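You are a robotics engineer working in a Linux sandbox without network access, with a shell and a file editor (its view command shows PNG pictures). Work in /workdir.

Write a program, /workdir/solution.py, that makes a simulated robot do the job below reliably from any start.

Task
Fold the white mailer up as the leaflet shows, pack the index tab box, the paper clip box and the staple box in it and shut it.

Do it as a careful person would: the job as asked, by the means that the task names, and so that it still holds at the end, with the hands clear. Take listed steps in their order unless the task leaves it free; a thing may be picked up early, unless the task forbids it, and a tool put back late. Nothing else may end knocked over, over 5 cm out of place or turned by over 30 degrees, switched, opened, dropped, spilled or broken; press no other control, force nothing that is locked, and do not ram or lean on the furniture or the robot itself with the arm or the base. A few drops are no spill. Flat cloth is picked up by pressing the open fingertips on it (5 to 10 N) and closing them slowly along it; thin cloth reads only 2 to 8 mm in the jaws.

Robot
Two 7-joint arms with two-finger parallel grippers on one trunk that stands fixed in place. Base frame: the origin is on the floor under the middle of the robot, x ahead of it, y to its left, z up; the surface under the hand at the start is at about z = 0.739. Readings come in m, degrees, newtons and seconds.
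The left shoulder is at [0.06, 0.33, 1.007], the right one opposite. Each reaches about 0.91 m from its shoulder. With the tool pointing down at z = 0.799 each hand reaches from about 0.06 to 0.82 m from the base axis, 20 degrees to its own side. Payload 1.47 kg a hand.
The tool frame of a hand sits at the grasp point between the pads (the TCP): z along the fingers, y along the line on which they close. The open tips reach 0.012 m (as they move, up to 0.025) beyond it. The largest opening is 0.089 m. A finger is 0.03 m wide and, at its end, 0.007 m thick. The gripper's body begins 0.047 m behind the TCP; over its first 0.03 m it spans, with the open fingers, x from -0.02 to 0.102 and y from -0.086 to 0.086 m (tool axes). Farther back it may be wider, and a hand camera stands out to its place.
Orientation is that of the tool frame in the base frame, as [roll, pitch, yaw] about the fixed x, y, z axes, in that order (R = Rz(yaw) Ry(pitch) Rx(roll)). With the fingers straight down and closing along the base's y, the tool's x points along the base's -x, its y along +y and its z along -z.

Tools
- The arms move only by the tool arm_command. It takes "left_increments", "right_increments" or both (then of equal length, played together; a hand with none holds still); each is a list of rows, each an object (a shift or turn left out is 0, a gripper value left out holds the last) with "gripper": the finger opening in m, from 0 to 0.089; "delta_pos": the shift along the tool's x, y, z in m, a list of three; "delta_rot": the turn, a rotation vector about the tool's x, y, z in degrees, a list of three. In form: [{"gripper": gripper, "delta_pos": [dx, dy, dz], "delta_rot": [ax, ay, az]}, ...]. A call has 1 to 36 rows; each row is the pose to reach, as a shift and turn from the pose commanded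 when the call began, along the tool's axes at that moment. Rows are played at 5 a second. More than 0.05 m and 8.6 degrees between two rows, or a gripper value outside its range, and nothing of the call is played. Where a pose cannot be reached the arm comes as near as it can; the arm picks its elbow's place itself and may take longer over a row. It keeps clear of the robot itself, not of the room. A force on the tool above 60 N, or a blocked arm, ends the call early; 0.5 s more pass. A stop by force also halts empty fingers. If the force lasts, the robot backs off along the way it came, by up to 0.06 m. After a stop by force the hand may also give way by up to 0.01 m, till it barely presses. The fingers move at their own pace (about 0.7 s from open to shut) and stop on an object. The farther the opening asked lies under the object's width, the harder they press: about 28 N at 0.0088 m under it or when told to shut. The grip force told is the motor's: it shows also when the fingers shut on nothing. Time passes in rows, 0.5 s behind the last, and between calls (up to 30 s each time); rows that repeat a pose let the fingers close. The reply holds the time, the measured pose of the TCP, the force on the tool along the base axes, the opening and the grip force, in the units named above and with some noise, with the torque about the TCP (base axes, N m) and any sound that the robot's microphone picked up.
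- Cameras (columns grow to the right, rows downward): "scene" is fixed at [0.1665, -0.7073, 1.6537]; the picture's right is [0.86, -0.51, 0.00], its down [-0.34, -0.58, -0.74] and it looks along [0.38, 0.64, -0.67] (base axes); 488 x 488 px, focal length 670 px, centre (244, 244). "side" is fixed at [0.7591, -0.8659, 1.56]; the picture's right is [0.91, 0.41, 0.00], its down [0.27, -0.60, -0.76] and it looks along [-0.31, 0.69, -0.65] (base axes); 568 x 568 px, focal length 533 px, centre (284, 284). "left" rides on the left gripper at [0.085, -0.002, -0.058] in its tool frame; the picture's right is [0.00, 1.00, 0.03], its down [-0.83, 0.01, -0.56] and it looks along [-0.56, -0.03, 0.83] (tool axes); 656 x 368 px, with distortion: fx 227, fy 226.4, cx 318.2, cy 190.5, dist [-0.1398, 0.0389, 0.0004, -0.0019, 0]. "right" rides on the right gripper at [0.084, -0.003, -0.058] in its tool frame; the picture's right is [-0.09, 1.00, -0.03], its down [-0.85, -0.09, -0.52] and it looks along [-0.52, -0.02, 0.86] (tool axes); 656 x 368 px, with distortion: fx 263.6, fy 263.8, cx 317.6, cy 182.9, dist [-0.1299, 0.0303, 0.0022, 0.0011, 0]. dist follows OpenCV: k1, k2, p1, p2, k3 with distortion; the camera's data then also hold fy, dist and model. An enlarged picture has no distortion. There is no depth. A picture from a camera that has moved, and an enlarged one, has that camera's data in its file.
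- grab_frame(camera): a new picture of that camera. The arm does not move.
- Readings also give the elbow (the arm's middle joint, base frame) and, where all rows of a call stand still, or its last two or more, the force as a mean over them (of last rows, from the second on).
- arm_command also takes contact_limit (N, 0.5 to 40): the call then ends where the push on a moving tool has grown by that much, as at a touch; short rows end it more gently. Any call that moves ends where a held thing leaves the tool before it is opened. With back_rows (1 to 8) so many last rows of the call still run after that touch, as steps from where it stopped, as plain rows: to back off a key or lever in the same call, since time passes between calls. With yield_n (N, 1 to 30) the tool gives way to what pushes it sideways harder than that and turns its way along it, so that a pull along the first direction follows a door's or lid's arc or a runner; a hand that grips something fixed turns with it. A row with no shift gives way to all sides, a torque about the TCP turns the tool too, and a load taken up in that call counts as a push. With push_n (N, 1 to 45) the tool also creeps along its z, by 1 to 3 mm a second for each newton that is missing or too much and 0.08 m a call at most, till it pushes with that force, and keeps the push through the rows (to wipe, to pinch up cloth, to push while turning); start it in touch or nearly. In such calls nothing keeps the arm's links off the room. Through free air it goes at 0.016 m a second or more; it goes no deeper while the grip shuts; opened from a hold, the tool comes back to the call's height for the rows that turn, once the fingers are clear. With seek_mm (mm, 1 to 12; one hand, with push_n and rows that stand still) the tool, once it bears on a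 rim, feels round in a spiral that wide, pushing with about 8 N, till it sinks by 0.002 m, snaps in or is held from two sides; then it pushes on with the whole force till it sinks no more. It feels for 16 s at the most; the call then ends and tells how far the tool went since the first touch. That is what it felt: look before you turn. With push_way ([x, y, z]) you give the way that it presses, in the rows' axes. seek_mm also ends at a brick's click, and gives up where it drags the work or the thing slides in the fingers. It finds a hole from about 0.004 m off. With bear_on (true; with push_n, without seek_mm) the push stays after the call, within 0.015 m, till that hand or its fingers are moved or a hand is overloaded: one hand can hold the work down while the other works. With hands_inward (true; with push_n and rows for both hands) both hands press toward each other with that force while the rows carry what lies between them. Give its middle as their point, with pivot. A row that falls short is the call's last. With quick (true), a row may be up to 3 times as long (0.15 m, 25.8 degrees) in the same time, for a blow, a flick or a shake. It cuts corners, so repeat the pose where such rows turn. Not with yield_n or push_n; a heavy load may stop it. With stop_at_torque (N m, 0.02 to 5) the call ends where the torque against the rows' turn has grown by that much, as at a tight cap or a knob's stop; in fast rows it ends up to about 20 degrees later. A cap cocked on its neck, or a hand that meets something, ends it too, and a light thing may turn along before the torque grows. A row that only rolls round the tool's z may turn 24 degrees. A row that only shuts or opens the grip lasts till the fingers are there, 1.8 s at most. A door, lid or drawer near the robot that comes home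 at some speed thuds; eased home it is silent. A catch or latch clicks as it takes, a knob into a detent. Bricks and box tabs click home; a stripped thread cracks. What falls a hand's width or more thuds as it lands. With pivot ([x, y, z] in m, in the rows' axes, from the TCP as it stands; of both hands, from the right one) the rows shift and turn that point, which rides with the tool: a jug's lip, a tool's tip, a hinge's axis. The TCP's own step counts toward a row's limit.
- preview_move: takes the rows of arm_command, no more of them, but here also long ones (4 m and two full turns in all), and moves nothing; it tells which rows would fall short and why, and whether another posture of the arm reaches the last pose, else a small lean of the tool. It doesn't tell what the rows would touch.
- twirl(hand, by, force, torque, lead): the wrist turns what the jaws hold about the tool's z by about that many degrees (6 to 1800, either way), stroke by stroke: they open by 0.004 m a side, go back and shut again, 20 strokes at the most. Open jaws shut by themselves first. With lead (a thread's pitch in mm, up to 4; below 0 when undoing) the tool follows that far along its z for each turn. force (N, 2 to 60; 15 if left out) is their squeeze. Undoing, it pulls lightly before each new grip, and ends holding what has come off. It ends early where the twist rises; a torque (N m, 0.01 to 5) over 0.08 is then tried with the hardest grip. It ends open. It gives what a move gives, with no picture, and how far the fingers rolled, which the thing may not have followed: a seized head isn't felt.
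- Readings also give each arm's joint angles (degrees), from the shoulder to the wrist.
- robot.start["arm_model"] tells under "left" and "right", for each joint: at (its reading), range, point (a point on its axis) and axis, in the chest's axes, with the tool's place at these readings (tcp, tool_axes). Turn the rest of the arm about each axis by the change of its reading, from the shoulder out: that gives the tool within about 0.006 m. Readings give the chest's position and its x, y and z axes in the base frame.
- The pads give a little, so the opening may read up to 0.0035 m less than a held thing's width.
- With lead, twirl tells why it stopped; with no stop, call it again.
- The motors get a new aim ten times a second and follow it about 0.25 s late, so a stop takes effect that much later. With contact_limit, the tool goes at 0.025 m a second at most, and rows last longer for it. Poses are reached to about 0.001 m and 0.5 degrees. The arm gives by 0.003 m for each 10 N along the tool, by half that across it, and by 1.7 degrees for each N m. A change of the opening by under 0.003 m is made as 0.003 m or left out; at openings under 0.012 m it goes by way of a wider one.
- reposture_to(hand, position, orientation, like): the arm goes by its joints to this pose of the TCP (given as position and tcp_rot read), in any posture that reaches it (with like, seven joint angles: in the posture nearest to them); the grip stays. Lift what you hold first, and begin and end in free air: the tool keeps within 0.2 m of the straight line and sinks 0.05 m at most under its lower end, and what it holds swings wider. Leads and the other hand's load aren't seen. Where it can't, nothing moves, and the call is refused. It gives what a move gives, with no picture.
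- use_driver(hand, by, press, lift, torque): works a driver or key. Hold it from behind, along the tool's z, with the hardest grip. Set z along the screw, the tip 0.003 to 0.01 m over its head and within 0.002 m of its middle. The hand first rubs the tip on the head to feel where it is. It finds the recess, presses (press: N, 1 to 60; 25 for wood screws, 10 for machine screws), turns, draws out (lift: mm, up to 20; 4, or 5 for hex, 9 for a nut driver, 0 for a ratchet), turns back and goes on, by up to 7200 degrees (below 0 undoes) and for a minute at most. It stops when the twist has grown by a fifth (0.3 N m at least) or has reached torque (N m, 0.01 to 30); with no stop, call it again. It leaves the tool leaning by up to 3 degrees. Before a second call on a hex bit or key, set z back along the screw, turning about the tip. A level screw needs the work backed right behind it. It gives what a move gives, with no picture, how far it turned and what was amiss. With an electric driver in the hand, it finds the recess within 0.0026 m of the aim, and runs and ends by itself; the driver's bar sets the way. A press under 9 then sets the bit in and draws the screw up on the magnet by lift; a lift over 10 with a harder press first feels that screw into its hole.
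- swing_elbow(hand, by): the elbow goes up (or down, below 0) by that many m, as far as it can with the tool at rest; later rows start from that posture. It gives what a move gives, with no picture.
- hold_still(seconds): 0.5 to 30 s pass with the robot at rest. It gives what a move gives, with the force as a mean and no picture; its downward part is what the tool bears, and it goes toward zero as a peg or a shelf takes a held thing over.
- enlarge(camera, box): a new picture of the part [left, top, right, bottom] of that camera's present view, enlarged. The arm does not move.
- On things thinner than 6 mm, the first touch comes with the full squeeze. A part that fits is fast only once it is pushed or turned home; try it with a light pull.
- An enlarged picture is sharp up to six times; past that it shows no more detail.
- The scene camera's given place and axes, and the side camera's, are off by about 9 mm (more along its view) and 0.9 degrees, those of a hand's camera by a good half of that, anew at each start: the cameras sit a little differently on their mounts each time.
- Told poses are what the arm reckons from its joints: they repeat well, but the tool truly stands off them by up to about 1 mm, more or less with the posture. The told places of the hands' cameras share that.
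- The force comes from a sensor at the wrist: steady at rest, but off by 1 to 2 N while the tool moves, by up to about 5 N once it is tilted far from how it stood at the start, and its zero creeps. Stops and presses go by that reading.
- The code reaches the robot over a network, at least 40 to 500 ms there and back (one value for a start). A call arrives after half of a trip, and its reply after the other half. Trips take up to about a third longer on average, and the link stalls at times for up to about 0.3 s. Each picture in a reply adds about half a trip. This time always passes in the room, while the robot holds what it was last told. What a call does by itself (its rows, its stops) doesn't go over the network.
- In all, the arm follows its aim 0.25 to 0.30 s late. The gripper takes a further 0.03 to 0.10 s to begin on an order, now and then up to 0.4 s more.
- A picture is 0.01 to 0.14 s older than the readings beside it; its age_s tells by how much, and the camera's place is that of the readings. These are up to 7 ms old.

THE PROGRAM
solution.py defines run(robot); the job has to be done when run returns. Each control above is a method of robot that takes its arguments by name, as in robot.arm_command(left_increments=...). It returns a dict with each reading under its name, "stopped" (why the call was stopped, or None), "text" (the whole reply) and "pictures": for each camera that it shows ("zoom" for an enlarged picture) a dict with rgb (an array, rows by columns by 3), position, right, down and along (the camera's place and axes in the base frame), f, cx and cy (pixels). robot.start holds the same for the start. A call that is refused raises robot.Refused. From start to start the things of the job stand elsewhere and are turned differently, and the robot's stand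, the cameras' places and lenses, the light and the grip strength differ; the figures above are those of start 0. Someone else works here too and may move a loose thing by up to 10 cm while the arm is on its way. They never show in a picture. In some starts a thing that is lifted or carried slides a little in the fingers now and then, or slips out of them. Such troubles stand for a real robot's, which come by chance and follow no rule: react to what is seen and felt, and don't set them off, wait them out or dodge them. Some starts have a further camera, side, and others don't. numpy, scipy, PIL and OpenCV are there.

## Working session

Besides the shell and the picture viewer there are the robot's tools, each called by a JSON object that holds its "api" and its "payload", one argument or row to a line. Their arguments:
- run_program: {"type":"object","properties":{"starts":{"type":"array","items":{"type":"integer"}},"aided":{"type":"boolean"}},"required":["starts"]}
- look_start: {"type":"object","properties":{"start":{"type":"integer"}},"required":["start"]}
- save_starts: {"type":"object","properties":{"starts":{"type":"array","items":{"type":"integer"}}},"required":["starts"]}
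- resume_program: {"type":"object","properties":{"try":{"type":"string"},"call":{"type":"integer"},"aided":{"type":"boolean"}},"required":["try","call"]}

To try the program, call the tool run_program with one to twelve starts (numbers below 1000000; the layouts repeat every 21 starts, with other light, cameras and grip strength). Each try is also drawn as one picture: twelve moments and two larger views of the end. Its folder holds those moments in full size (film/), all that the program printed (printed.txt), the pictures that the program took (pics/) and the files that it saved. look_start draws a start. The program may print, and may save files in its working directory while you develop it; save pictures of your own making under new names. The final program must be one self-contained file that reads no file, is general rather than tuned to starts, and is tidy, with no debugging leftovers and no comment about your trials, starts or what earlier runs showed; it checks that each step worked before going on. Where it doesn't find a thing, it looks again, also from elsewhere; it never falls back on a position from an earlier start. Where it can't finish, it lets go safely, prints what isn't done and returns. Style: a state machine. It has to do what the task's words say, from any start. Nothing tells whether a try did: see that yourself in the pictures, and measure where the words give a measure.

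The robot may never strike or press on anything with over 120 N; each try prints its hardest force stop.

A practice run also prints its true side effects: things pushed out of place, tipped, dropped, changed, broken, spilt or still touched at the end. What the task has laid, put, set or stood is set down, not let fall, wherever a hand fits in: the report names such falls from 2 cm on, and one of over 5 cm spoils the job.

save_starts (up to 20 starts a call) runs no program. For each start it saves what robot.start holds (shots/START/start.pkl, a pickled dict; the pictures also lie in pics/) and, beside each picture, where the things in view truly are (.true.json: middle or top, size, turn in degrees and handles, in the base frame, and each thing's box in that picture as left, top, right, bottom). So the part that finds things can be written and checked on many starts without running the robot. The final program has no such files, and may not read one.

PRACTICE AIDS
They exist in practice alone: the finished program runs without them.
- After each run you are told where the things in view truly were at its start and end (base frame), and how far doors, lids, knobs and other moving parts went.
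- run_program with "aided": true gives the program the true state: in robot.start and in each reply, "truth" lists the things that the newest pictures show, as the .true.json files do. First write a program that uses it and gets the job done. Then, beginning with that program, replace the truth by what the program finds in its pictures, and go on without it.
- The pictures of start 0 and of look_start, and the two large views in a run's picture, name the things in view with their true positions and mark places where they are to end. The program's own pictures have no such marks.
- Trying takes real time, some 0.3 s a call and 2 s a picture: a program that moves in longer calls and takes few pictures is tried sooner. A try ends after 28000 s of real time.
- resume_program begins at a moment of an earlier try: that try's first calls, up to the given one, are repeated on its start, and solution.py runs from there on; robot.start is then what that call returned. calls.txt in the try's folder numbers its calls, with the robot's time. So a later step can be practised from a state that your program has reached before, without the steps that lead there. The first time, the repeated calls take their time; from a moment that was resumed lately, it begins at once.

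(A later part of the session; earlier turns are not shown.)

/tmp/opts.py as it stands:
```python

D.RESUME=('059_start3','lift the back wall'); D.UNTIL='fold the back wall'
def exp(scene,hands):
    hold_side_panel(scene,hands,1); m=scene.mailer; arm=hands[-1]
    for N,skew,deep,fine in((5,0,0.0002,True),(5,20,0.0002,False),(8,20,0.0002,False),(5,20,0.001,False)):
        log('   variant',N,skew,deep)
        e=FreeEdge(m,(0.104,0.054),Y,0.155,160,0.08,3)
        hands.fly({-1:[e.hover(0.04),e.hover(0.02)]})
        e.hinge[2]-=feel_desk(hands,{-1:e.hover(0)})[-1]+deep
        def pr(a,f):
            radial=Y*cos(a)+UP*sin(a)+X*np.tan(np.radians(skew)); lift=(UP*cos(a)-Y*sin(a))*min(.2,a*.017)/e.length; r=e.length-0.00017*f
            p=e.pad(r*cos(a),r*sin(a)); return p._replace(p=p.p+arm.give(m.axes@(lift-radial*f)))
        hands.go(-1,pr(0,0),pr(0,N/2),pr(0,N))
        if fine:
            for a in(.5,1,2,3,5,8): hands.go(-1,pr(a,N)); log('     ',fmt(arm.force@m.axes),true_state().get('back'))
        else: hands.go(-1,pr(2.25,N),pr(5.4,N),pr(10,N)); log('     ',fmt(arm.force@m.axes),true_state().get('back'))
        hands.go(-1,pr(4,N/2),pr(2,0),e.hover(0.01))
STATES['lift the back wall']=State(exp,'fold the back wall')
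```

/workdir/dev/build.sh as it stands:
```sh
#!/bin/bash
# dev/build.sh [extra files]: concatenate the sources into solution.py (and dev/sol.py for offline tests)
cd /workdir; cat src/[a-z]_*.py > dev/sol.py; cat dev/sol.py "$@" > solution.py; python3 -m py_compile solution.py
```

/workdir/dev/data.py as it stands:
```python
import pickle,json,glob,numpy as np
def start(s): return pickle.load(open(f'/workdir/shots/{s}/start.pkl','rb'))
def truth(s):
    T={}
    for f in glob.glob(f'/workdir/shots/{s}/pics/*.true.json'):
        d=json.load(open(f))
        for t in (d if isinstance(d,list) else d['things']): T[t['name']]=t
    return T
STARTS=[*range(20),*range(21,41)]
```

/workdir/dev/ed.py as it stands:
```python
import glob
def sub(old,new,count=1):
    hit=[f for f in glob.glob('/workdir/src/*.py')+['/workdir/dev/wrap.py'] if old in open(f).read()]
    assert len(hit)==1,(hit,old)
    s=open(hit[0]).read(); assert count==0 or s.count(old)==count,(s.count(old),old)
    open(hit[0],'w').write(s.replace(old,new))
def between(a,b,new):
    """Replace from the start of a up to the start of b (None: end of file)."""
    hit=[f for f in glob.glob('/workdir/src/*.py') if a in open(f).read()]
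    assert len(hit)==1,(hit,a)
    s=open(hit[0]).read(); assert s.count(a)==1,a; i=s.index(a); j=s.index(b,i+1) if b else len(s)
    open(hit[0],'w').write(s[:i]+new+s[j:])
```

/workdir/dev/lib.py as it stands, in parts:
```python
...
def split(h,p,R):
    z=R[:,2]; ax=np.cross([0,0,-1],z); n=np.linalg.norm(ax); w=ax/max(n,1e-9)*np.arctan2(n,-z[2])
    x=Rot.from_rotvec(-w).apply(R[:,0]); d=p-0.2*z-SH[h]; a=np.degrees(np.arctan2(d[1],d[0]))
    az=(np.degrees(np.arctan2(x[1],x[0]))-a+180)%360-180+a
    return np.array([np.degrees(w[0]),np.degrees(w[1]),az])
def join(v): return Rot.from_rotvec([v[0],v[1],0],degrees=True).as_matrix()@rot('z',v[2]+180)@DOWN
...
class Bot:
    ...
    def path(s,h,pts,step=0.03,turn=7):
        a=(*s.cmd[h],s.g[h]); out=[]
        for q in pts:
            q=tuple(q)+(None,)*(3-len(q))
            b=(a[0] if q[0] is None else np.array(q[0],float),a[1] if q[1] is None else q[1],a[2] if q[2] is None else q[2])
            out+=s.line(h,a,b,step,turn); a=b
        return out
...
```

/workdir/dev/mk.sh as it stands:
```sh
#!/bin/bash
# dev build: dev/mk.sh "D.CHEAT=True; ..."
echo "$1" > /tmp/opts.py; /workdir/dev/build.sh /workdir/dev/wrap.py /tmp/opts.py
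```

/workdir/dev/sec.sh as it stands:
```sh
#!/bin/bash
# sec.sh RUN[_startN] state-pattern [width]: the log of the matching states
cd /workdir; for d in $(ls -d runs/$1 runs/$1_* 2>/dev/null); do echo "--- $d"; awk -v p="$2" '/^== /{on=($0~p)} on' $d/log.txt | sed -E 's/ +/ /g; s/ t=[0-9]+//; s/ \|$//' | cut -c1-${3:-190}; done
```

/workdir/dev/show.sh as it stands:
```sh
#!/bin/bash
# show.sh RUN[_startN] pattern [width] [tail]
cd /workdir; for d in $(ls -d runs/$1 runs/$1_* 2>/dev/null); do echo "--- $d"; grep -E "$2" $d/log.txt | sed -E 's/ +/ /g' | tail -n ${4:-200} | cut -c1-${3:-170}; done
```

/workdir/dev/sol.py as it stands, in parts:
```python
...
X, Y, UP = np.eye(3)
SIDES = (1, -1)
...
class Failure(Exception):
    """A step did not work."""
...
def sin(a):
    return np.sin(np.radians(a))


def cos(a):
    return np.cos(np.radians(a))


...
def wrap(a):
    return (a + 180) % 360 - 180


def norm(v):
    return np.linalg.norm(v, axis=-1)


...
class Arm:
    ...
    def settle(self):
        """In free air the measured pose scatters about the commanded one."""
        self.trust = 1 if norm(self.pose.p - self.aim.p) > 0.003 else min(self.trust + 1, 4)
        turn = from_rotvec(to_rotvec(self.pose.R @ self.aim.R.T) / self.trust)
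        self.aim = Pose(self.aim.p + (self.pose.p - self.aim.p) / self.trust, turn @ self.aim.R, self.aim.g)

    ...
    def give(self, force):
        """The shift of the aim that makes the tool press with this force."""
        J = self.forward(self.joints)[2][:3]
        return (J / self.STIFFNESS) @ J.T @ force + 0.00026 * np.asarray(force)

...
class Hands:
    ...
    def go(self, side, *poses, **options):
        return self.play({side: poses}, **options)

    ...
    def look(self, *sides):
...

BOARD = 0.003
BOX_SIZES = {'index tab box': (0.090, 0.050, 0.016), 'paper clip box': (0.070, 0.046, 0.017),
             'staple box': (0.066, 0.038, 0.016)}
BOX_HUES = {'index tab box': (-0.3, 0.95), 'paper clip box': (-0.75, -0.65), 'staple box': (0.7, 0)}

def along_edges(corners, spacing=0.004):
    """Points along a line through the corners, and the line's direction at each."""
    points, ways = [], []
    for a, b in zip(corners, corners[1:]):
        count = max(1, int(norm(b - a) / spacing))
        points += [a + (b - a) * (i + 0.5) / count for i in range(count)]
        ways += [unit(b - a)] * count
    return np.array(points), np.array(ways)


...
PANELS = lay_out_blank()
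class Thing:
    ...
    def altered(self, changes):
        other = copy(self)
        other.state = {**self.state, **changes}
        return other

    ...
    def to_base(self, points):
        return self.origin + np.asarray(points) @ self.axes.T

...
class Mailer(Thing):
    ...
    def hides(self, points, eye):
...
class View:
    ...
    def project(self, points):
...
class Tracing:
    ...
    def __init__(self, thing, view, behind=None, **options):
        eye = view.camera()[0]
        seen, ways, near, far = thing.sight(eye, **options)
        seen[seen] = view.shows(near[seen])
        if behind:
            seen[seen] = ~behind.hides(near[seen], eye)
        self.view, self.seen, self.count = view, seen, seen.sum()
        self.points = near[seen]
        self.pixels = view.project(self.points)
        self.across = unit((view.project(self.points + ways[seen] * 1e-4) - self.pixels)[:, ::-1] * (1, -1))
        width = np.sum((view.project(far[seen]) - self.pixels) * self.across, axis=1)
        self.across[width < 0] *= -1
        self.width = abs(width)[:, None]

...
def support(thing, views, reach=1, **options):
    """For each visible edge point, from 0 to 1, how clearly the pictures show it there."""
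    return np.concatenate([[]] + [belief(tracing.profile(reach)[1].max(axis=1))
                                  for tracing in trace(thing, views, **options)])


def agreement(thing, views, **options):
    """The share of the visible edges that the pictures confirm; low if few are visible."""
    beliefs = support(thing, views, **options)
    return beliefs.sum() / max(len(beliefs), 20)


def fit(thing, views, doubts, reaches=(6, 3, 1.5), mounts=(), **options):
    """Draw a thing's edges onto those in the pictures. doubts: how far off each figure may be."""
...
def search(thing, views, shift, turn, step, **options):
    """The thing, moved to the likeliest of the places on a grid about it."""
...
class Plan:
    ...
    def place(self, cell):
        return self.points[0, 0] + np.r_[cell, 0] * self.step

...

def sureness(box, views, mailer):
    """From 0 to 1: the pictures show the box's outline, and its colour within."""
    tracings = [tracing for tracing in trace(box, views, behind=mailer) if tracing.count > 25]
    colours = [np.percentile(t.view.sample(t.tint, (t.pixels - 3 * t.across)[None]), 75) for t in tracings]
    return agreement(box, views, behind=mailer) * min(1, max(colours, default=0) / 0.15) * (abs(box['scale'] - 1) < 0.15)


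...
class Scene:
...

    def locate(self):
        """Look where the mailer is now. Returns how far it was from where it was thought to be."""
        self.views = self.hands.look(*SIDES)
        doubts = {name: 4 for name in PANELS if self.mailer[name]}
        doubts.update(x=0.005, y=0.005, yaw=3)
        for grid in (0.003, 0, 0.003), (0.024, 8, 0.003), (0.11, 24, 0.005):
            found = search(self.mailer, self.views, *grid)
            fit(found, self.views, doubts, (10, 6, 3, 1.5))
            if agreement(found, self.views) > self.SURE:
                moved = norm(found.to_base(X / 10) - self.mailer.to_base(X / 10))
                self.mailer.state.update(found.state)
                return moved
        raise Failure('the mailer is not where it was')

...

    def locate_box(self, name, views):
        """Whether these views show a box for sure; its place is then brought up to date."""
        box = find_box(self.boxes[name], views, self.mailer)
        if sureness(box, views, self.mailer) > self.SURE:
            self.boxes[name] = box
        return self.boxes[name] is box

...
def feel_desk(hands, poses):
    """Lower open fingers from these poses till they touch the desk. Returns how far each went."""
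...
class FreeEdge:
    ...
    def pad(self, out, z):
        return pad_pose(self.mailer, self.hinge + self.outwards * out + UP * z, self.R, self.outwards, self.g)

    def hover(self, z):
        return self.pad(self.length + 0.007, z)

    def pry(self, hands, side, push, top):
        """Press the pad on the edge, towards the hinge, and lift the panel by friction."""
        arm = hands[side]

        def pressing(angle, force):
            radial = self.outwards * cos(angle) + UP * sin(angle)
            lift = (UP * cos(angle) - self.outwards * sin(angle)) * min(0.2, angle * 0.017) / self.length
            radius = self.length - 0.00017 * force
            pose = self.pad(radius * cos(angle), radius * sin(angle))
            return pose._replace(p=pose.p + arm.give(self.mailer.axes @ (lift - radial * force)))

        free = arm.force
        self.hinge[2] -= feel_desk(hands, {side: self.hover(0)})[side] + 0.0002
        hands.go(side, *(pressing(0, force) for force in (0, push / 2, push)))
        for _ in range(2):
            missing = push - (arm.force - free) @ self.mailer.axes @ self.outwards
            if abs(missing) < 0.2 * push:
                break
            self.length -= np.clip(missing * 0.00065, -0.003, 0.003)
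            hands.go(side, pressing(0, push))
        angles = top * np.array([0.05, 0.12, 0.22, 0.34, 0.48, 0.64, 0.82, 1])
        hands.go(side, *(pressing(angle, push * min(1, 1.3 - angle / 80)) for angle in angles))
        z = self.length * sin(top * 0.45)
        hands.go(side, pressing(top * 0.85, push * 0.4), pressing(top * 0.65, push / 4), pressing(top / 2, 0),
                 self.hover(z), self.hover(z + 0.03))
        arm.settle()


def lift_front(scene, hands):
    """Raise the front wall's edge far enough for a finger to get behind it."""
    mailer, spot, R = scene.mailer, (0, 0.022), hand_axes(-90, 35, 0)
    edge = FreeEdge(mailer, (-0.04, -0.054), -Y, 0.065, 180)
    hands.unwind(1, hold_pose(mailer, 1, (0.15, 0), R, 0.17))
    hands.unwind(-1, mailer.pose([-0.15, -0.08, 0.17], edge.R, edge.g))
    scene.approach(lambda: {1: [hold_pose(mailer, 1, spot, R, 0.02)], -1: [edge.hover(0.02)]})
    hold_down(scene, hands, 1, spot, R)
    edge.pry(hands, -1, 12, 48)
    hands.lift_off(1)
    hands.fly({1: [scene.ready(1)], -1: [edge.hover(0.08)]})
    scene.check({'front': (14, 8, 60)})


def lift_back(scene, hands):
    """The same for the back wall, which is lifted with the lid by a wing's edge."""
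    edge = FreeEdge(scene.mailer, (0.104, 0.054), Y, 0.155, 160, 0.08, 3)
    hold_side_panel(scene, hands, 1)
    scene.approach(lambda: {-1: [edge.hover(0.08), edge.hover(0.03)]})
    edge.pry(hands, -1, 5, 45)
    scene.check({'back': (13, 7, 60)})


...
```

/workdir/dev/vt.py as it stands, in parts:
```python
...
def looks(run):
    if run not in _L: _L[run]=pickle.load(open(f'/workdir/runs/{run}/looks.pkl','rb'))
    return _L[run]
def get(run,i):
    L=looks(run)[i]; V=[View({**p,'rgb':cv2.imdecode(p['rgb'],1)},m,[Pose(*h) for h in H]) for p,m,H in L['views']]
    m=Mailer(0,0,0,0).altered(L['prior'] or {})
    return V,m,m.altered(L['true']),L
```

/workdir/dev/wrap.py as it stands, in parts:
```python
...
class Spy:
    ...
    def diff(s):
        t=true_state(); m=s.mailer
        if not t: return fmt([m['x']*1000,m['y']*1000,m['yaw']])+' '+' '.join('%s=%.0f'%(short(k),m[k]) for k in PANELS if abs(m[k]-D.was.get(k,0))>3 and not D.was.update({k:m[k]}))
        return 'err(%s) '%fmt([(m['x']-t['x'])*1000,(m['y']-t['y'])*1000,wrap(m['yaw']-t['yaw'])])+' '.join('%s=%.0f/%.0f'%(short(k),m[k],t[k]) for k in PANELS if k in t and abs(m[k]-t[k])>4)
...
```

{"api": "resume_program", "payload": {
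  "try": "059_start3",
  "call": 76,
  "aided": true
}}

```text
start 3: the program ran to its end; ended at 163 s after 43 calls; force stops 0; side effects: starter box right side is still touched; starter box right roll is still touched; picture: runs/060_start3/film.png
truly, at the start (base frame, m): white mailer middle [0.615, -0.018, 0.738], turned 111.0 degrees; index tab box middle [0.648, -0.339, 0.745], turned -50.0 degrees; white mailer inside top [0.611, -0.019, 0.74], turned 111.0 degrees; paper clip box middle [0.497, 0.319, 0.745], turned -104.0 degrees; staple box middle [0.574, -0.254, 0.744], turned 93.0 degrees; white mailer left lid wing middle [0.493, -0.178, 0.738], turned to 0.0 degrees (shut 90.0, open 0.0); white mailer left back ear middle [0.576, -0.154, 0.738], turned to 0.0 degrees (shut 90.0, open 0.0); white mailer left inner wall middle [0.685, -0.202, 0.738], turned to 0.0 degrees (shut 90.0, open 0.0); white mailer left wall top middle [0.673, -0.169, 0.738], turned to 0.0 degrees (shut 90.0, open 0.0); white mailer left outer wall middle [0.66, -0.135, 0.738], turned to -0.0 degrees (shut 90.0, open 0.0); white mailer lid middle [0.455, -0.079, 0.738], turned to -0.0 degrees (shut 90.0, open 0.0); white mailer tuck flap middle [0.379, -0.108, 0.738], turned to -0.0 degrees (shut 90.0, open 0.0); white mailer back wall middle [0.534, -0.049, 0.738], turned to -0.0 degrees (shut 90.0, open 0.0); white mailer right lid wing middle [0.417, 0.02, 0.738], turned to 0.0 degrees (shut 90.0, open 0.0); white mailer right back ear middle [0.495, 0.058, 0.738], turned to 0.0 degrees (shut 90.0, open 0.0); white mailer left front ear middle [0.735, -0.094, 0.738], turned to -0.0 degrees (shut 90.0, open 0.0)
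truly, at the end (base frame, m): white mailer middle [0.536, 0.001, 0.738], turned 92.0 degrees; index tab box middle [0.681, -0.351, 0.745], turned -51.0 degrees; white mailer inside top [0.532, 0.0, 0.74], turned 92.0 degrees; paper clip box middle [0.497, 0.319, 0.745], turned -104.0 degrees; staple box middle [0.572, -0.42, 0.744], turned 74.0 degrees; white mailer right wall top middle [0.529, 0.162, 0.738], turned to -0.1 degrees (shut 90.0, open 0.0); white mailer right lid wing middle [0.36, 0.099, 0.739], turned to 1.2 degrees (shut 90.0, open 0.0); white mailer right inner wall middle [0.528, 0.197, 0.738], turned to 0.3 degrees (shut 90.0, open 0.0); white mailer right outer wall middle [0.531, 0.126, 0.738], turned to -0.2 degrees (shut 90.0, open 0.0); white mailer lid middle [0.365, -0.007, 0.738], turned to 0.2 degrees (shut 90.0, open 0.0); white mailer right front ear middle [0.615, 0.118, 0.749], turned to 0.0 degrees (shut 90.0, open 0.0); white mailer right back ear middle [0.446, 0.111, 0.738], turned to 0.0 degrees (shut 90.0, open 0.0); white mailer tuck flap middle [0.284, -0.01, 0.738], turned to 0.0 degrees (shut 90.0, open 0.0); white mailer back wall middle [0.45, -0.003, 0.738], turned to -0.1 degrees (shut 90.0, open 0.0); white mailer front wall middle [0.621, 0.004, 0.749], turned to 19.5 degrees (shut 90.0, open 0.0); white mailer left lid wing middle [0.37, -0.113, 0.738], turned to 0.0 degrees (shut 90.0, open 0.0)
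truly, parts that move: white mailer left lid wing turns from 90 (shut) to 0 (open) degrees: 0 at the start, 0 to 0 on the way, 0 at the end; white mailer left back ear turns from 90 (shut) to 0 (open) degrees: 0 at the start, 0 to 0.2 on the way, 0.2 at the end; white mailer left inner wall turns from 90 (shut) to 0 (open) degrees: 0 at the start, 0 to 0 on the way, 0 at the end; white mailer left wall top turns from 90 (shut) to 0 (open) degrees: 0 at the start, 0 to 0 on the way, -0 at the end; white mailer left outer wall turns from 90 (shut) to 0 (open) degrees: -0 at the start, -0 to 0.1 on the way, 0.1 at the end; white mailer lid turns from 90 (shut) to 0 (open) degrees: -0 at the start, -0 to 5.4 on the way, 0.2 at the end; white mailer tuck flap turns from 90 (shut) to 0 (open) degrees: -0 at the start, -0 to -0 on the way, 0 at the end; white mailer back wall turns from 90 (shut) to 0 (open) degrees: -0 at the start, -0.1 to 6.3 on the way, -0.1 at the end
```

```bash
cd /workdir && dev/sec.sh 060 . 120 | grep -v feel_desk
```

```text
--- runs/060_start3
== lift the back wall call 56
#57 approach L(146.6 0.2 26.8) F(0 0 0) | x=535 yaw=92 front=20 ind(681 -351 745 y-51 t0) pap(497 319 745 y-104 t0) sta(
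 look0 0.82 err(-1.0 0.9 0.2) 
#60 hold_down L(146.5 -0.6 6.7) F(0 0 3)
#61 bear_down L(146.6 -0.6 6.6) F(-0 2 33)
#62 hold_side_panel R(-210.8 -70.3 120.1) F(-0 -0 0)
 variant 5 0 0.0002
#63 exp R(90.7 179.2 22.1) F(-0 -0 0) o79.6
#69 exp R(90.2 169.7 2.3) F(-0 4 3) o80.8
#70 exp R(90.1 169.8 2.4) F(0 4 1) o80.4
 0.0 3.5 0.7 0.0
#71 exp R(90.3 170.0 3.1) F(0 3 -0) o80.4
 0.3 3.0 -0.3 0.3
#72 exp R(90.1 169.9 6.0) F(0 3 -0) o80.0
 0.2 3.0 -0.3 1.0
#73 exp R(90.3 169.6 8.5) F(-0 3 0) o80.0 | back=2
 -0.2 3.2 0.2 1.6
#74 exp R(89.9 169.4 14.2) F(1 3 -0) o80.4 | w+=2 lid=2
 1.2 3.2 -0.3 3.0
#75 exp R(90.3 168.5 21.6) F(0 3 -1) o80.4 | back=5
 0.2 2.9 -0.6 4.7
#76 exp R(89.9 179.2 10.5) F(0 -0 -0) o79.6 | back=-0 lid=0
 variant 5 20 0.0002
#77 exp R(90.4 178.1 22.7) F(0 -0 0) o79.6
#82 exp R(89.7 169.6 2.1) F(0 4 3) o80.8
#83 exp R(89.3 167.7 28.0) F(2 3 -0) o80.4 | back=6 w+=5 lid=4
 1.8 2.9 -0.2 6.3
#84 exp R(89.6 178.7 10.5) F(-0 0 0) o79.6 | back=-0 w+=1 lid=0
 variant 8 20 0.0002
#85 exp R(90.4 178.0 22.5) F(-0 -0 -1) o79.6
#89 exp R(89.1 169.4 2.0) F(1 6 1) o80.8
#90 exp R(88.4 166.7 28.4) F(1 7 0) o80.8 | back=6 w+=5 lid=5
 1.2 6.8 0.1 6.1
#91 exp R(90.2 178.2 11.8) F(-0 -0 0) o79.6 | back=-0 w+=1 lid=0
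 variant 5 20 0.001
#92 exp R(90.0 178.7 22.4) F(0 0 -0) o79.6
#97 exp R(90.4 169.1 2.3) F(0 3 3) o80.8
#98 exp R(89.8 167.1 26.7) F(1 3 -0) o80.4 | back=6 w+=6 lid=4
 1.0 3.5 -0.1 5.8
#99 exp R(90.1 178.3 9.5) F(-0 -0 -0) o79.6 | back=-0 w+=1 lid=0
== fold the back wall call 99
== time 163 real 59 cpu 1
```

```bash
cd /workdir && PYTHONPATH=dev python3 - <<'E'
from ed import *
between("    def pry(self","def lift_front",'''    def pry(self, hands, side, push, top, slant=0):
        """Press the pad on the edge, towards the hinge, and lift the panel by friction.

        slant: how far the edge's normal points along x."""
        arm = hands[side]

        def radial(angle):
            return self.outwards * cos(angle) + UP * sin(angle)

        def pressing(angle, force):
            lift = radial(angle + 90) * min(0.2, angle * 0.017) / self.length
            radius = self.length - 0.00017 * force
            pose = self.pad(radius * cos(angle), radius * sin(angle))
            return pose._replace(p=pose.p + arm.give(self.mailer.axes @ (lift - (radial(angle) + X * slant) * force)))

        free = arm.force
        self.hinge[2] -= feel_desk(hands, {side: self.hover(0)})[side] + 0.0002
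        hands.go(side, pressing(0, 0), pressing(0, push / 2))
        for angles, force in ((0,), push + 1), ((0,), push + 1), ((1, 2), push), ((5, 9, 14), push), ((19, 24), push):
            hands.go(side, *(pressing(angle, force) for angle in angles))
            felt = (arm.force - free) @ self.mailer.axes @ radial(angles[-1])
            self.length -= np.clip((force - felt) * 0.0006, -0.002, 0.002)
        hands.go(side, *(pressing(angle, push * (1.3 - angle / 80)) for angle in np.linspace(30, top, 4)))
        z = self.length * sin(top * 0.45)
        hands.go(side, pressing(top * 0.85, push * 0.4), pressing(top * 0.65, push / 4), pressing(top / 2, 0),
                 self.pad(self.length + 0.01, z), self.pad(self.length + 0.01, z + 0.03))
        arm.settle()


''')
sub("edge.pry(hands, -1, 5, 45)","edge.pry(hands, -1, 4.8, 48, 0.3)")
E
dev/mk.sh "
D.RESUME=('059_start3','lift the back wall'); D.CHEAT=True"
```

```text
(no output)
```

{"api": "resume_program", "payload": {
  "try": "059_start3",
  "call": 76,
  "aided": true
}}

```text
start 3: the program ran to its end; ended at 345 s after 144 calls; force stops 0; side effects: starter box right side is still touched; starter box right inner is still touched; picture: runs/061_start3/film.png
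truly, at the start (base frame, m): white mailer middle [0.615, -0.018, 0.738], turned 111.0 degrees; index tab box middle [0.648, -0.339, 0.745], turned -50.0 degrees; white mailer inside top [0.611, -0.019, 0.74], turned 111.0 degrees; paper clip box middle [0.497, 0.319, 0.745], turned -104.0 degrees; staple box middle [0.574, -0.254, 0.744], turned 93.0 degrees; white mailer left lid wing middle [0.493, -0.178, 0.738], turned to 0.0 degrees (shut 90.0, open 0.0); white mailer left back ear middle [0.576, -0.154, 0.738], turned to 0.0 degrees (shut 90.0, open 0.0); white mailer left inner wall middle [0.685, -0.202, 0.738], turned to 0.0 degrees (shut 90.0, open 0.0); white mailer left wall top middle [0.673, -0.169, 0.738], turned to 0.0 degrees (shut 90.0, open 0.0); white mailer left outer wall middle [0.66, -0.135, 0.738], turned to -0.0 degrees (shut 90.0, open 0.0); white mailer lid middle [0.455, -0.079, 0.738], turned to -0.0 degrees (shut 90.0, open 0.0); white mailer tuck flap middle [0.379, -0.108, 0.738], turned to -0.0 degrees (shut 90.0, open 0.0); white mailer back wall middle [0.534, -0.049, 0.738], turned to -0.0 degrees (shut 90.0, open 0.0); white mailer right lid wing middle [0.417, 0.02, 0.738], turned to 0.0 degrees (shut 90.0, open 0.0); white mailer right back ear middle [0.495, 0.058, 0.738], turned to 0.0 degrees (shut 90.0, open 0.0); white mailer left front ear middle [0.735, -0.094, 0.738], turned to -0.0 degrees (shut 90.0, open 0.0)
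truly, at the end (base frame, m): white mailer middle [0.528, 0.002, 0.738], turned 90.0 degrees; index tab box middle [0.681, -0.351, 0.745], turned -51.0 degrees; white mailer inside top [0.524, 0.002, 0.74], turned 90.0 degrees; paper clip box middle [0.497, 0.319, 0.745], turned -104.0 degrees; staple box middle [0.572, -0.42, 0.744], turned 74.0 degrees; white mailer right wall top middle [0.529, 0.092, 0.803], turned to 88.9 degrees (shut 90.0, open 0.0); white mailer right inner wall middle [0.529, 0.089, 0.771], turned to 91.6 degrees (shut 90.0, open 0.0); white mailer right outer wall middle [0.529, 0.095, 0.771], turned to 89.8 degrees (shut 90.0, open 0.0); white mailer right front ear middle [0.558, 0.092, 0.769], turned to 89.5 degrees (shut 90.0, open 0.0); white mailer right back ear middle [0.497, 0.092, 0.77], turned to 89.5 degrees (shut 90.0, open 0.0); white mailer left lid wing middle [0.469, -0.104, 0.856], turned to 0.0 degrees (shut 90.0, open 0.0); white mailer left front ear middle [0.557, -0.09, 0.769], turned to 86.9 degrees (shut 90.0, open 0.0); white mailer left back ear middle [0.496, -0.087, 0.77], turned to 92.2 degrees (shut 90.0, open 0.0); white mailer right lid wing middle [0.471, 0.108, 0.856], turned to 1.4 degrees (shut 90.0, open 0.0); white mailer front wall middle [0.582, 0.001, 0.77], turned to 90.7 degrees (shut 90.0, open 0.0); white mailer left outer wall middle [0.527, -0.124, 0.74], turned to 2.8 degrees (shut 90.0, open 0.0)
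truly, parts that move: white mailer left lid wing turns from 90 (shut) to 0 (open) degrees: 0 at the start, 0 to 0 on the way, 0 at the end; white mailer left back ear turns from 90 (shut) to 0 (open) degrees: 0 at the start, -17.4 to 171.8 on the way, 92.2 at the end; white mailer left inner wall turns from 90 (shut) to 0 (open) degrees: 0 at the start, 0 to 40.8 on the way, 15.3 at the end; white mailer left wall top turns from 90 (shut) to 0 (open) degrees: 0 at the start, -1 to 13 on the way, -1 at the end; white mailer left outer wall turns from 90 (shut) to 0 (open) degrees: -0 at the start, -0 to 3.9 on the way, 2.8 at the end; white mailer lid turns from 90 (shut) to 0 (open) degrees: -0 at the start, -0.9 to 13.4 on the way, 0.6 at the end; white mailer tuck flap turns from 90 (shut) to 0 (open) degrees: -0 at the start, -0 to -0 on the way, 0 at the end; white mailer back wall turns from 90 (shut) to 0 (open) degrees: -0 at the start, -0 to 145.1 on the way, 87.7 at the end
```

```bash
cd /workdir && dev/sec.sh 061 'lift the back' 120 | grep pry; dev/show.sh 061 '^(==|!!|  [a-zA-Z])' 120
```

```text
#70 pry R(89.8 170.6 2.3) F(-1 1 3) o80.4
#71 pry R(89.7 170.0 2.2) F(1 4 2) o80.8
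#72 pry R(89.6 169.8 2.2) F(0 6 3) o81.2
#73 pry R(89.7 170.2 5.6) F(1 3 -0) o80.4
#74 pry R(89.2 165.8 36.1) F(1 5 0) o80.8 | back=8 w+=5 lid=7
#75 pry R(89.4 157.0 61.5) F(1 5 0) o80.8 | back=14 lid=12
#76 pry R(90.5 121.1 114.2) F(0 5 3) o80.8 | back=36
#77 pry R(90.1 180.5 86.6) F(-0 -0 0) o79.6 | back=8 w+=1 lid=-1
--- runs/061_start3
== lift the back wall call 56 t=113
 look0 0.82 err(-1.0 0.9 0.2) 
 look1 0.80 err(-1.8 1.6 0.0) 
 look2 0.83 err(-1.6 1.7 0.0) 
 check back=8 err(-1.6 1.7 0.0) 
== fold the back wall call 79 t=142
 look3 0.76 err(-1.3 1.5 0.2) lid=5/1 be-=-6/-17
 check back=72 lid=6 err(-1.3 1.5 0.2) lid=6/1
== fold the front wall call 87 t=160
 look4 0.75 err(-0.5 0.2 0.0) fe-=-10/-4 be-=-17/-5
 check front=80 err(-0.5 0.2 0.0) fe-=-10/-4
== fold the first ears call 95 t=176
 look5 0.68 err(-0.3 -1.1 0.0) back=72/65 fe-=86/74
 CHECK FAILED the panel ('front ear', -1) stands at 75 degrees
 check fe-=75 be-=87 err(-0.3 -1.1 0.0) back=72/65
== fold the other ears call 104 t=193
 look6 0.71 err(-0.5 -0.9 0.0) 
 LOOK7 FAILED
 look7 0.51 err(-0.5 -0.9 0.0) front=71/66 back=69/60
 check fe+=93 be+=88 err(-0.5 -0.9 0.0) front=71/66
== lock the first side call 120 t=219
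 look8 0.83 err(-0.2 0.1 -0.0) 
 look9 0.78 err(-0.6 0.4 -0.3) o+=45/36 i+=0/19
 check o+=40 err(-0.6 0.4 -0.3) o+=40/36
 look10 0.72 err(-0.5 -0.7 -0.7) o+=40/36
 look11 0.78 err(-0.1 0.4 -0.4) r+=93/89
== lock the other side call 164 t=286
 look12 0.77 err(-0.6 0.4 -0.6) r+=93/89 i+=87/92 fe-=72/92
 LOOK13 FAILED
 look13 0.56 err(-0.6 -1.6 -0.6) r+=93/89 i+=87/92 o-=42/1 i-=0/15
 CHECK FAILED the panel ('outer', -1) stands at 1 degrees
 check o-=2 err(-0.6 -1.6 -0.6) r+=93/89 i+=87/92
!! FAILURE lock the other side : the tabs did not click home
== time 345 real 296 cpu 15
```

```bash
cd /workdir && dev/sec.sh 061 'lock the' 150 | grep -v -E "feel_desk|look|check" | head -52; dev/sec.sh 059_start16 'lock the other' 150 | grep -v -E "feel_desk|look|check"; dev/sec.sh 061 'fold the (back|front)' 150 | grep -v -E "feel_desk|look|check"
```

```text
--- runs/061_start3
== lock the first side call 120
#121 approach L(209.4 -25.7 22.8) F(-0 0 0) o60.0
#129 pry L(199.9 -25.2 2.5) F(3 1 4) o60.8
#130 pry L(199.4 -25.3 2.3) F(7 1 3) o61.6
#131 pry L(199.3 -25.3 2.2) F(8 -0 3) o61.6
#132 pry L(199.5 -25.2 2.5) F(7 -1 0) o61.2
#133 pry L(197.3 -25.2 18.2) F(8 -0 1) o61.6 | i+=7 r+=6
#134 pry L(193.9 -25.1 28.2) F(8 0 2) o61.6 | i+=11 r+=11
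#135 pry L(171.4 -25.2 57.8) F(5 1 4) o61.2 | i+=42 r+=13
#136 pry L(210.7 -25.0 59.9) F(-0 0 -0) o60.0 | i+=17 r+=1
#137 lift_side L(157.0 -5.0 88.1) F(1 0 0) o60.4 | i+=37 r+=11 o-=4 o+=13
#138 lift_side L(48.6 -5.1 127.0) F(1 1 0) o60.0 | i+=31 r+=8 o-=1 o+=78
#139 lift_side L(188.6 -5.1 102.2) F(-0 0 -0) o60.0 | i+=19 r+=1 o+=36
#140 lift_side L(223.3 -5.1 132.4) F(-0 0 -0) o60.0
#143 lift_off R(-146.2 0.4 34.4) F(0 -0 -0)
#144 draw_walls R(-75.7 0.4 94.2) F(-0 0 -0) o78.0
#147 draw_walls R(-76.1 -0.6 80.3) F(-0 -2 13) o77.6 | back=62
#148 draw_walls R(-76.2 -0.8 76.4) F(0 -2 9) o53.2 | front=69 fe-=72 back=76 be-=87
#149 raise_side L(221.7 -15.2 71.5) F(-0 -0 0) o60.0
#150 raise_side L(73.8 -14.6 72.1) F(2 -0 1) o60.4 | i+=42 r+=15 fe+=107 o+=96 be+=121
#151 draw_walls R(-76.1 0.1 68.2) F(-1 -1 10) o22.0 | front=83 i+=44 r+=22 fe+=93 o+=91 be+=101
#152 lock_side L(82.8 -14.2 24.9) F(0 0 1) o22.4 stopped in row 8 (left hand): the held thing left the tool | i+=77 r+=87 fe+=90 be+=90
#153 lock_side L(82.8 -14.3 24.8) F(0 1 2) o22.8 | fe-=70
#154 lock_side L(80.6 -12.3 10.0) F(-1 1 -0) o34.8 | i+=73 o+=89 back=89
#155 lock_side L(87.5 -12.6 11.0) F(-0 -1 2) o9.2 | y=-2 fe-=73 i+=110 r+=70 be-=90
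#156 lock_side L(87.5 -12.4 10.9) F(1 -2 8) o9.2
#157 lock_side L(87.9 -12.8 11.1) F(-0 0 -0) o35.2 | i+=108
#158 lock_side L(88.3 -11.9 71.6) F(-0 -0 0) | i+=105 r+=74
#159 lock_side L(87.4 -12.4 68.8) F(-1 2 26) heard: click, click | front=88 i+=91 r+=89
#160 lock_side L(88.7 -12.2 86.1) F(-0 0 -0)
#161 lift_off R(-76.8 0.1 98.8) F(-0 0 -1) o22.4
#162 fold_first_side R(-136.0 -0.6 98.4) F(-0 0 -0) o22.4
== lock the other side call 164
#165 grip_wall L(90.3 -11.9 39.4) F(-0 -0 -0) o9.6 | y=0
#166 grip_wall L(90.6 -12.1 39.1) F(-0 -2 17) o9.6
#167 spread_ears R(-115.5 -0.4 28.7) F(0 -0 -0) o8.8
#168 spread_ears R(-150.0 0.2 70.6) F(-0 -0 -0) o20.0 | fe-=92 be-=92
#169 approach R(-209.1 -25.0 22.0) F(-0 -0 -0) o60.0
#177 pry R(-200.5 -24.8 2.6) F(-3 -0 2) o60.8
#178 pry R(-199.8 -25.4 2.3) F(-8 0 3) o61.6
#179 pry R(-199.5 -25.2 2.3) F(-8 -0 2) o61.6
#180 pry R(-199.0 -25.3 3.4) F(-8 -1 -0) o61.6
#181 pry R(-196.7 -24.8 18.0) F(-8 -0 1) o61.6 | y=2 r-=6 i-=7
#182 pry R(-193.0 -25.1 28.6) F(-7 -0 2) o61.6 | r-=11 i-=12
#183 pry R(-171.4 -25.1 57.0) F(-6 1 5) o61.2 | r-=13 i-=41
#184 pry R(-210.3 -25.0 58.9) F(0 -0 -0) o60.0 | r-=1 i-=17
#185 lift_side R(-155.8 -4.8 88.1) F(0 -0 -0) o60.0 | r-=-1 i-=15
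#186 lift_side R(-48.1 -4.6 127.4) F(-0 -0 -0) o60.0
#187 lift_side R(-187.1 -5.3 102.9) F(0 -0 -0) o60.0
#188 lift_side R(-222.0 -4.6 132.6) F(0 0 -0) o60.0
 LOOK13 FAILED
--- runs/059_start16
== lock the other side call 152
#153 grip_wall L(90.4 -11.4 38.6) F(0 0 -1) o9.5 | y=2 front=88
#154 grip_wall L(90.6 -10.5 37.2) F(1 1 16) o9.5 | x=531
#155 spread_ears R(-115.3 -0.2 28.3) F(2 1 0) o10.0
#156 spread_ears R(-149.5 -0.2 69.5) F(2 1 0) o19.6 | fe-=92
#157 approach R(-209.2 -25.4 21.8) F(-0 0 0) o59.7 | back=87
#162 pry R(-200.9 -25.9 2.2) F(-8 2 4) o61.5
#163 pry R(-171.5 -25.6 58.2) F(-5 1 4) o60.9 | i-=42 r-=14
#164 pry R(-209.1 -25.4 60.1) F(0 0 -0) o59.7 | i-=18 r-=2
#165 lift_side R(-156.5 -5.2 86.9) F(-1 1 -1) o59.7 | i-=31 r-=10 o-=23
#166 lift_side R(-48.3 -5.5 127.3) F(-3 0 4) o60.0 | i-=29
#167 lift_side R(-188.5 -4.9 101.9) F(-0 0 0) o59.7 | i-=18 r-=3
#168 lift_side R(-222.9 -5.3 131.5) F(0 0 -0) o59.7
 LOOK27 FAILED
#169 raise_side R(-221.7 -14.3 71.1) F(1 1 -0) o59.7
#170 raise_side R(-74.0 -14.8 72.0) F(-1 0 1) o60.9 | i-=39 r-=26 o-=90 be-=92
#171 lock_side R(-82.5 -15.0 27.8) F(-0 0 0) o24.5 stopped in row 8 (right hand): the held thing left the tool | i-=60 r-=99
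#172 lock_side R(-82.6 -15.7 27.4) F(-1 1 6) o24.0
#173 lock_side R(-80.1 -13.0 10.0) F(0 0 2) o34.0 | fe-=90
#174 lock_side R(-85.5 -12.8 10.4) F(2 1 2) o23.1 | y=0 i-=83 r-=84 be-=89
#175 lock_side R(-84.0 -12.7 10.4) F(1 0 -0) o28.4 | i-=80
#176 lock_side R(-86.7 -12.7 10.2) F(2 0 2) o18.9 | i-=96 r-=76
#177 lock_side R(-86.4 -13.2 10.3) F(-0 0 0) o24.0 | y=2
#178 lock_side R(-89.9 -13.0 10.1) F(1 1 1) o11.2 | i-=109 r-=69
#179 lock_side R(-90.5 -12.9 9.8) F(-0 0 0) o16.3
#180 lock_side R(-90.8 -12.6 10.1) F(0 -0 0) o9.2 | r-=72
#181 lock_side R(-90.4 -11.9 9.7) F(0 0 7) o9.2
#182 lock_side R(-90.5 -12.1 10.1) F(-0 0 0) o35.2 | i-=104 r-=75
#183 lock_side R(-89.0 -12.6 70.9) F(0 0 0) | i-=102 r-=77
#184 lock_side R(-88.0 -12.8 68.2) F(0 1 26) heard: click, click | i-=86 r-=94
#185 lock_side R(-89.3 -12.5 86.0) F(-0 0 0)
#186 fold_second_side R(-209.8 -71.1 119.6) F(1 1 -0) | back=89
--- runs/061_start3
== fold the back wall call 79
#80 sweep_wall R(111.6 217.0 11.4) F(-0 -0 0)
#81 sweep_wall R(21.4 18.7 36.1) F(-1 3 9) | back=138 be-=-3 be+=-4 lid=1
#82 sweep_wall R(21.3 14.6 30.6) F(4 2 19) | back=145 be-=-17 be+=-17
#83 sweep_wall R(114.5 111.2 126.0) F(0 0 -0) | back=75 be+=-5
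#84 sweep_wall R(115.2 109.9 226.2) F(-0 0 0)
#85 fold_back R(-29.7 -136.0 121.2) F(-1 -1 -0)
== fold the front wall call 87
#88 sweep_wall R(-31.5 -142.7 72.0) F(0 -0 0) right SHORT: row 2 (row 2: the arm is stretched; short by 0.011 m and 1.0 degrees)
#89 sweep_wall R(-30.0 -17.0 35.1) F(-0 -3 5) | x=529 yaw=90 front=136 fe+=-2 be-=-5
#90 sweep_wall R(-29.7 -11.6 28.9) F(0 -7 17) | front=145 fe-=-15 fe+=-15
#91 sweep_wall R(-28.6 -83.6 44.7) F(-0 -0 0) | front=78 fe-=-4 fe+=-4
#92 sweep_wall R(-29.3 -85.0 89.6) F(-0 -0 -0)
#93 fold_front R(-209.6 -70.0 119.8) F(-0 -0 0)
```

```bash
cd /workdir && PYTHONPATH=dev python3 - <<'E'
from ed import *
sub("""        if behind:
            seen[seen] = ~behind.hides(near[seen], eye)
""","""        if behind:
            seen[seen] = ~behind.hides(near[seen], eye)
        apart = norm(view.project(near[seen] + ways[seen] * SPACING) - view.project(near[seen]))
        seen[seen] = np.diff(np.cumsum(apart) // 4, prepend=0) > 0
""")
sub("def along_edges(corners, spacing=0.004):","def along_edges(corners):")
sub("/ spacing))","/ SPACING))")
sub("BOARD = 0.003\n","BOARD = 0.003\nSPACING = 0.004                         # between the points that stand for an edge\n")
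sub("tracing.count > 25","tracing.count > 15")
between("    def locate(self):","    def locate_box",'''    def locate(self, unsure=()):
        """Look how the mailer lies and is folded. Returns how far it is from where it was thought to be."""
        self.views = self.hands.look(*SIDES)
        found = find_mailer(self.mailer, self.views, unsure)
        if agreement(found, self.views) < self.SURE:
            raise Failure('the mailer is not seen as it should be')
        moved = norm(found.to_base(X / 10) - self.mailer.to_base(X / 10))
        self.mailer.state.update(found.state)
        return moved

    def check(self, folds):
        """Look whether panels stand as they should. folds: name -> (likely, least, greatest) angle."""
        self.mailer.state.update({name: angles[0] for name, angles in folds.items()})
        self.locate(folds)
        for name, (_, least, greatest) in folds.items():
            if not least <= self.mailer[name] <= greatest:
                raise Failure('the panel %s stands at %d degrees' % (name, self.mailer[name]))

''')
sub('''def sureness(box''','''def scan_fold(mailer, views, name, span):
    """A panel's fold angle, from its own edges and those of the panels that hang on it."""
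    panels = [name] + [other for other, panel in PANELS.items() if panel.parent == name]

    def score(angle):
        beliefs = support(mailer.altered({name: angle}), views, 2, only=panels)
        return np.sum(beliefs - 0.5) - 0.1 * abs(angle - mailer[name])

    return max((angle for angle in mailer[name] + np.arange(-span, span + 1, 2) if -30 < angle < 130), key=score)


def find_mailer(known, views, unsure):
    """The mailer as these views show it, sought ever farther from its last place."""
    guesses = []
    for grid in (0, 0, 1), (0.021, 8, 0.003), (0.11, 24, 0.005):
        found = search(known, views, *grid)
        folded = [name for name in PANELS if abs(known[name]) > 3 or name in unsure or known[PANELS[name].parent or name] > 3]
        fit(found, views, dict(x=0.003, y=0.003, yaw=2), (6, 3))
        for name in folded:
            if name in unsure or agreement(found, views, only=[name]) < 0.7:
                found.state[name] = scan_fold(found, views, name, 100 if name in unsure else 20)
        fit(found, views, {'x': 0.003, 'y': 0.003, 'yaw': 2, **dict.fromkeys(folded, 3)})
        guesses.append((agreement(found, views), -grid[0], found))
        if guesses[-1][0] > 0.7:
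            break
    return max(guesses)[2]


def sureness(box''')
E
dev/build.sh; cat > dev/ev.py <<'E'
import sys; sys.path.insert(0,'/workdir/dev')
from vt import *
def short(k): return k if isinstance(k,str) else ''.join(w[0] for w in k[0].split())+'+-'[k[1]<0]
rng=np.random.default_rng(0)
for run in sys.argv[2:]:
    for i,L in enumerate(looks(run)):
        if len(L['views'])<2 or L['state'].startswith(('find','make')): continue
        V,m,t,L=get(run,i); t0=time.time(); f=find_mailer(m,V,()); t1=time.time()
        e=lambda f:'%.1f %.1f %.1f'%((f['x']-t['x'])*1e3,(f['y']-t['y'])*1e3,wrap(f['yaw']-t['yaw']))
        out='%d %s %.2f (%s) %.1fs'%(i,L['state'][-11:],agreement(f,V),e(f),t1-t0)
        if sys.argv[1]=='move':
            a=rng.uniform(0,360); w=m.altered(dict(x=m['x']+.06*cos(a),y=m['y']+.06*sin(a),yaw=m['yaw']+8)); g=find_mailer(w,V,()); out+=' moved: %.2f (%s)'%(agreement(g,V),e(g))
        print(out,*['%s=%.0f/%.0f'%(short(k),f[k],t[k]) for k in PANELS if abs(f[k]-t[k])>4])
E
python3 dev/ev.py move 059_start16 > /tmp/a.txt & python3 dev/ev.py move 061_start3; wait; cat /tmp/a.txt
```

```text
0 e back wall 0.85 (-1.0 0.9 0.2) 0.1s moved: 0.85 (-1.0 0.8 0.2)
1 e back wall 0.84 (-1.8 1.6 0.0) 0.2s moved: 0.84 (-1.8 1.6 0.0)
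2 e back wall 0.88 (-1.4 1.6 0.1) 0.4s moved: 0.87 (-1.3 1.6 0.1)
3 e back wall 0.83 (-1.2 1.5 0.2) 0.4s moved: 0.83 (-1.2 1.5 0.2) w+=-4/2 be-=-9/-17
4  front wall 0.75 (1.2 0.6 0.6) 0.8s moved: 0.82 (-0.7 0.1 0.0) be-=-13/-5
5  first ears 0.79 (-0.5 0.0 0.0) 0.5s moved: 0.79 (-0.5 -1.1 0.0) back=73/65 lid=-11/1 be+=-10/-5 be-=85/90
6  other ears 0.75 (-0.5 -0.9 0.0) 0.4s moved: 0.56 (-1.2 7.7 -0.7) back=71/65 lid=-8/1 be+=-10/-5
7  other ears 0.79 (-0.2 -0.4 -0.1) 0.7s moved: 0.77 (0.2 -0.5 0.0) back=68/60 lid=-13/1 tuck=5/0 be+=83/90 w+=-3/1 be-=84/90 w-=-4/0
8  first side 0.86 (-0.0 -0.0 0.1) 0.5s moved: 0.86 (-0.0 -0.0 0.1)
9  first side 0.80 (-0.5 0.5 -0.4) 0.4s moved: 0.80 (-0.5 0.5 -0.4) o+=42/36 r+=7/1 i+=0/19
10  first side 0.77 (-0.5 -0.2 -0.6) 0.4s moved: 0.77 (-0.5 -0.3 -0.6) r+=-7/1
11  first side 0.74 (-0.1 0.6 -0.4) 0.6s moved: 0.74 (-0.0 0.7 -0.5) be+=81/90 r+=100/89
12  other side 0.79 (-0.5 0.4 -0.6) 0.6s moved: 0.73 (-3.3 -0.4 0.2) r+=95/89 i+=87/92
13  other side 0.71 (-0.4 0.0 -0.2) 0.6s moved: 0.71 (-0.4 0.0 -0.2) fe+=94/90 r+=95/89 i+=86/92 o-=57/1 i-=0/15
10 e the blank 0.93 (-0.2 0.4 -0.0) 0.1s moved: 0.93 (-0.2 0.4 -0.0)
11 e the blank 0.94 (-0.2 -0.3 0.0) 0.1s moved: 0.94 (-0.2 -0.3 0.1)
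12  front wall 0.93 (-0.4 0.4 -0.1) 0.1s moved: 0.87 (-0.3 1.8 0.1)
13  front wall 0.91 (-0.2 0.6 -0.2) 0.2s moved: 0.91 (-0.2 0.6 -0.2)
14 e back wall 0.91 (-0.6 0.3 -0.1) 0.1s moved: 0.91 (-0.6 0.3 -0.1)
15 e back wall 0.91 (-0.2 0.6 0.0) 0.2s moved: 0.90 (-0.4 -0.0 -0.1)
16 e back wall 0.92 (-0.5 0.5 -0.2) 0.3s moved: 0.92 (-0.6 0.0 -0.2)
17 e back wall 0.85 (-0.6 0.4 -0.1) 0.3s moved: 0.85 (-0.6 0.4 -0.1) be-=-10/-25
18  front wall 0.84 (-0.3 1.1 0.7) 0.3s moved: 0.84 (-0.4 0.2 0.7) be-=-26/-9
19  first ears 0.78 (0.2 -0.1 -0.1) 0.7s moved: 0.78 (0.2 -0.0 -0.2) back=75/67 lid=-8/4 w-=-6/0
20  other ears 0.81 (0.1 0.7 -0.4) 0.4s moved: 0.81 (0.1 0.7 -0.4)
21  other ears 0.79 (0.6 0.4 0.5) 0.7s moved: 0.69 (1.9 0.2 0.9) back=65/58 lid=-8/4 be+=86/90 w+=-5/1 be-=83/89
22  first side 0.85 (-0.2 0.3 0.7) 0.5s moved: 0.85 (-0.2 0.3 0.7) w-=-10/0
23  first side 0.83 (-0.1 0.3 0.4) 0.6s moved: 0.83 (-0.1 0.3 0.4) r+=21/3 i+=0/18
24  first side 0.79 (0.1 -0.4 0.4) 0.6s moved: 0.79 (0.1 -0.4 0.4)
25  first side 0.77 (0.9 0.9 -0.0) 0.7s moved: 0.77 (0.9 0.9 -0.0) front=89/84 back=87/73 be+=99/90
26  other side 0.75 (-0.0 0.3 0.5) 0.8s moved: 0.75 (0.0 0.3 0.5) back=74/87 fe+=73/90 r+=102/93 be-=67/84
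27  other side 0.74 (-1.0 0.5 0.7) 1.1s moved: 0.74 (-1.0 0.5 0.7) fe+=73/90 r+=101/94 be-=94/84 o-=34/23 r-=22/3 i-=0/18
28 ce the tray 0.78 (0.6 -0.1 0.3) 0.8s moved: 0.76 (0.8 0.2 0.2) fe+=94/90
30 dex tab box 0.72 (0.8 0.1 0.2) 1.0s moved: 0.45 (-158.3 61.9 31.7)
31 dex tab box 0.79 (1.0 0.5 0.3) 0.9s moved: 0.79 (1.0 0.4 0.3) fe+=74/90 fe-=69/90
33 er clip box 0.81 (0.3 1.7 0.2) 0.8s moved: 0.81 (0.3 1.7 0.2) lid=9/4
34 er clip box 0.75 (0.2 2.1 0.3) 0.9s moved: 0.74 (0.2 2.0 0.3) back=84/89 lid=16/4 fe+=70/90 fe-=83/90
```

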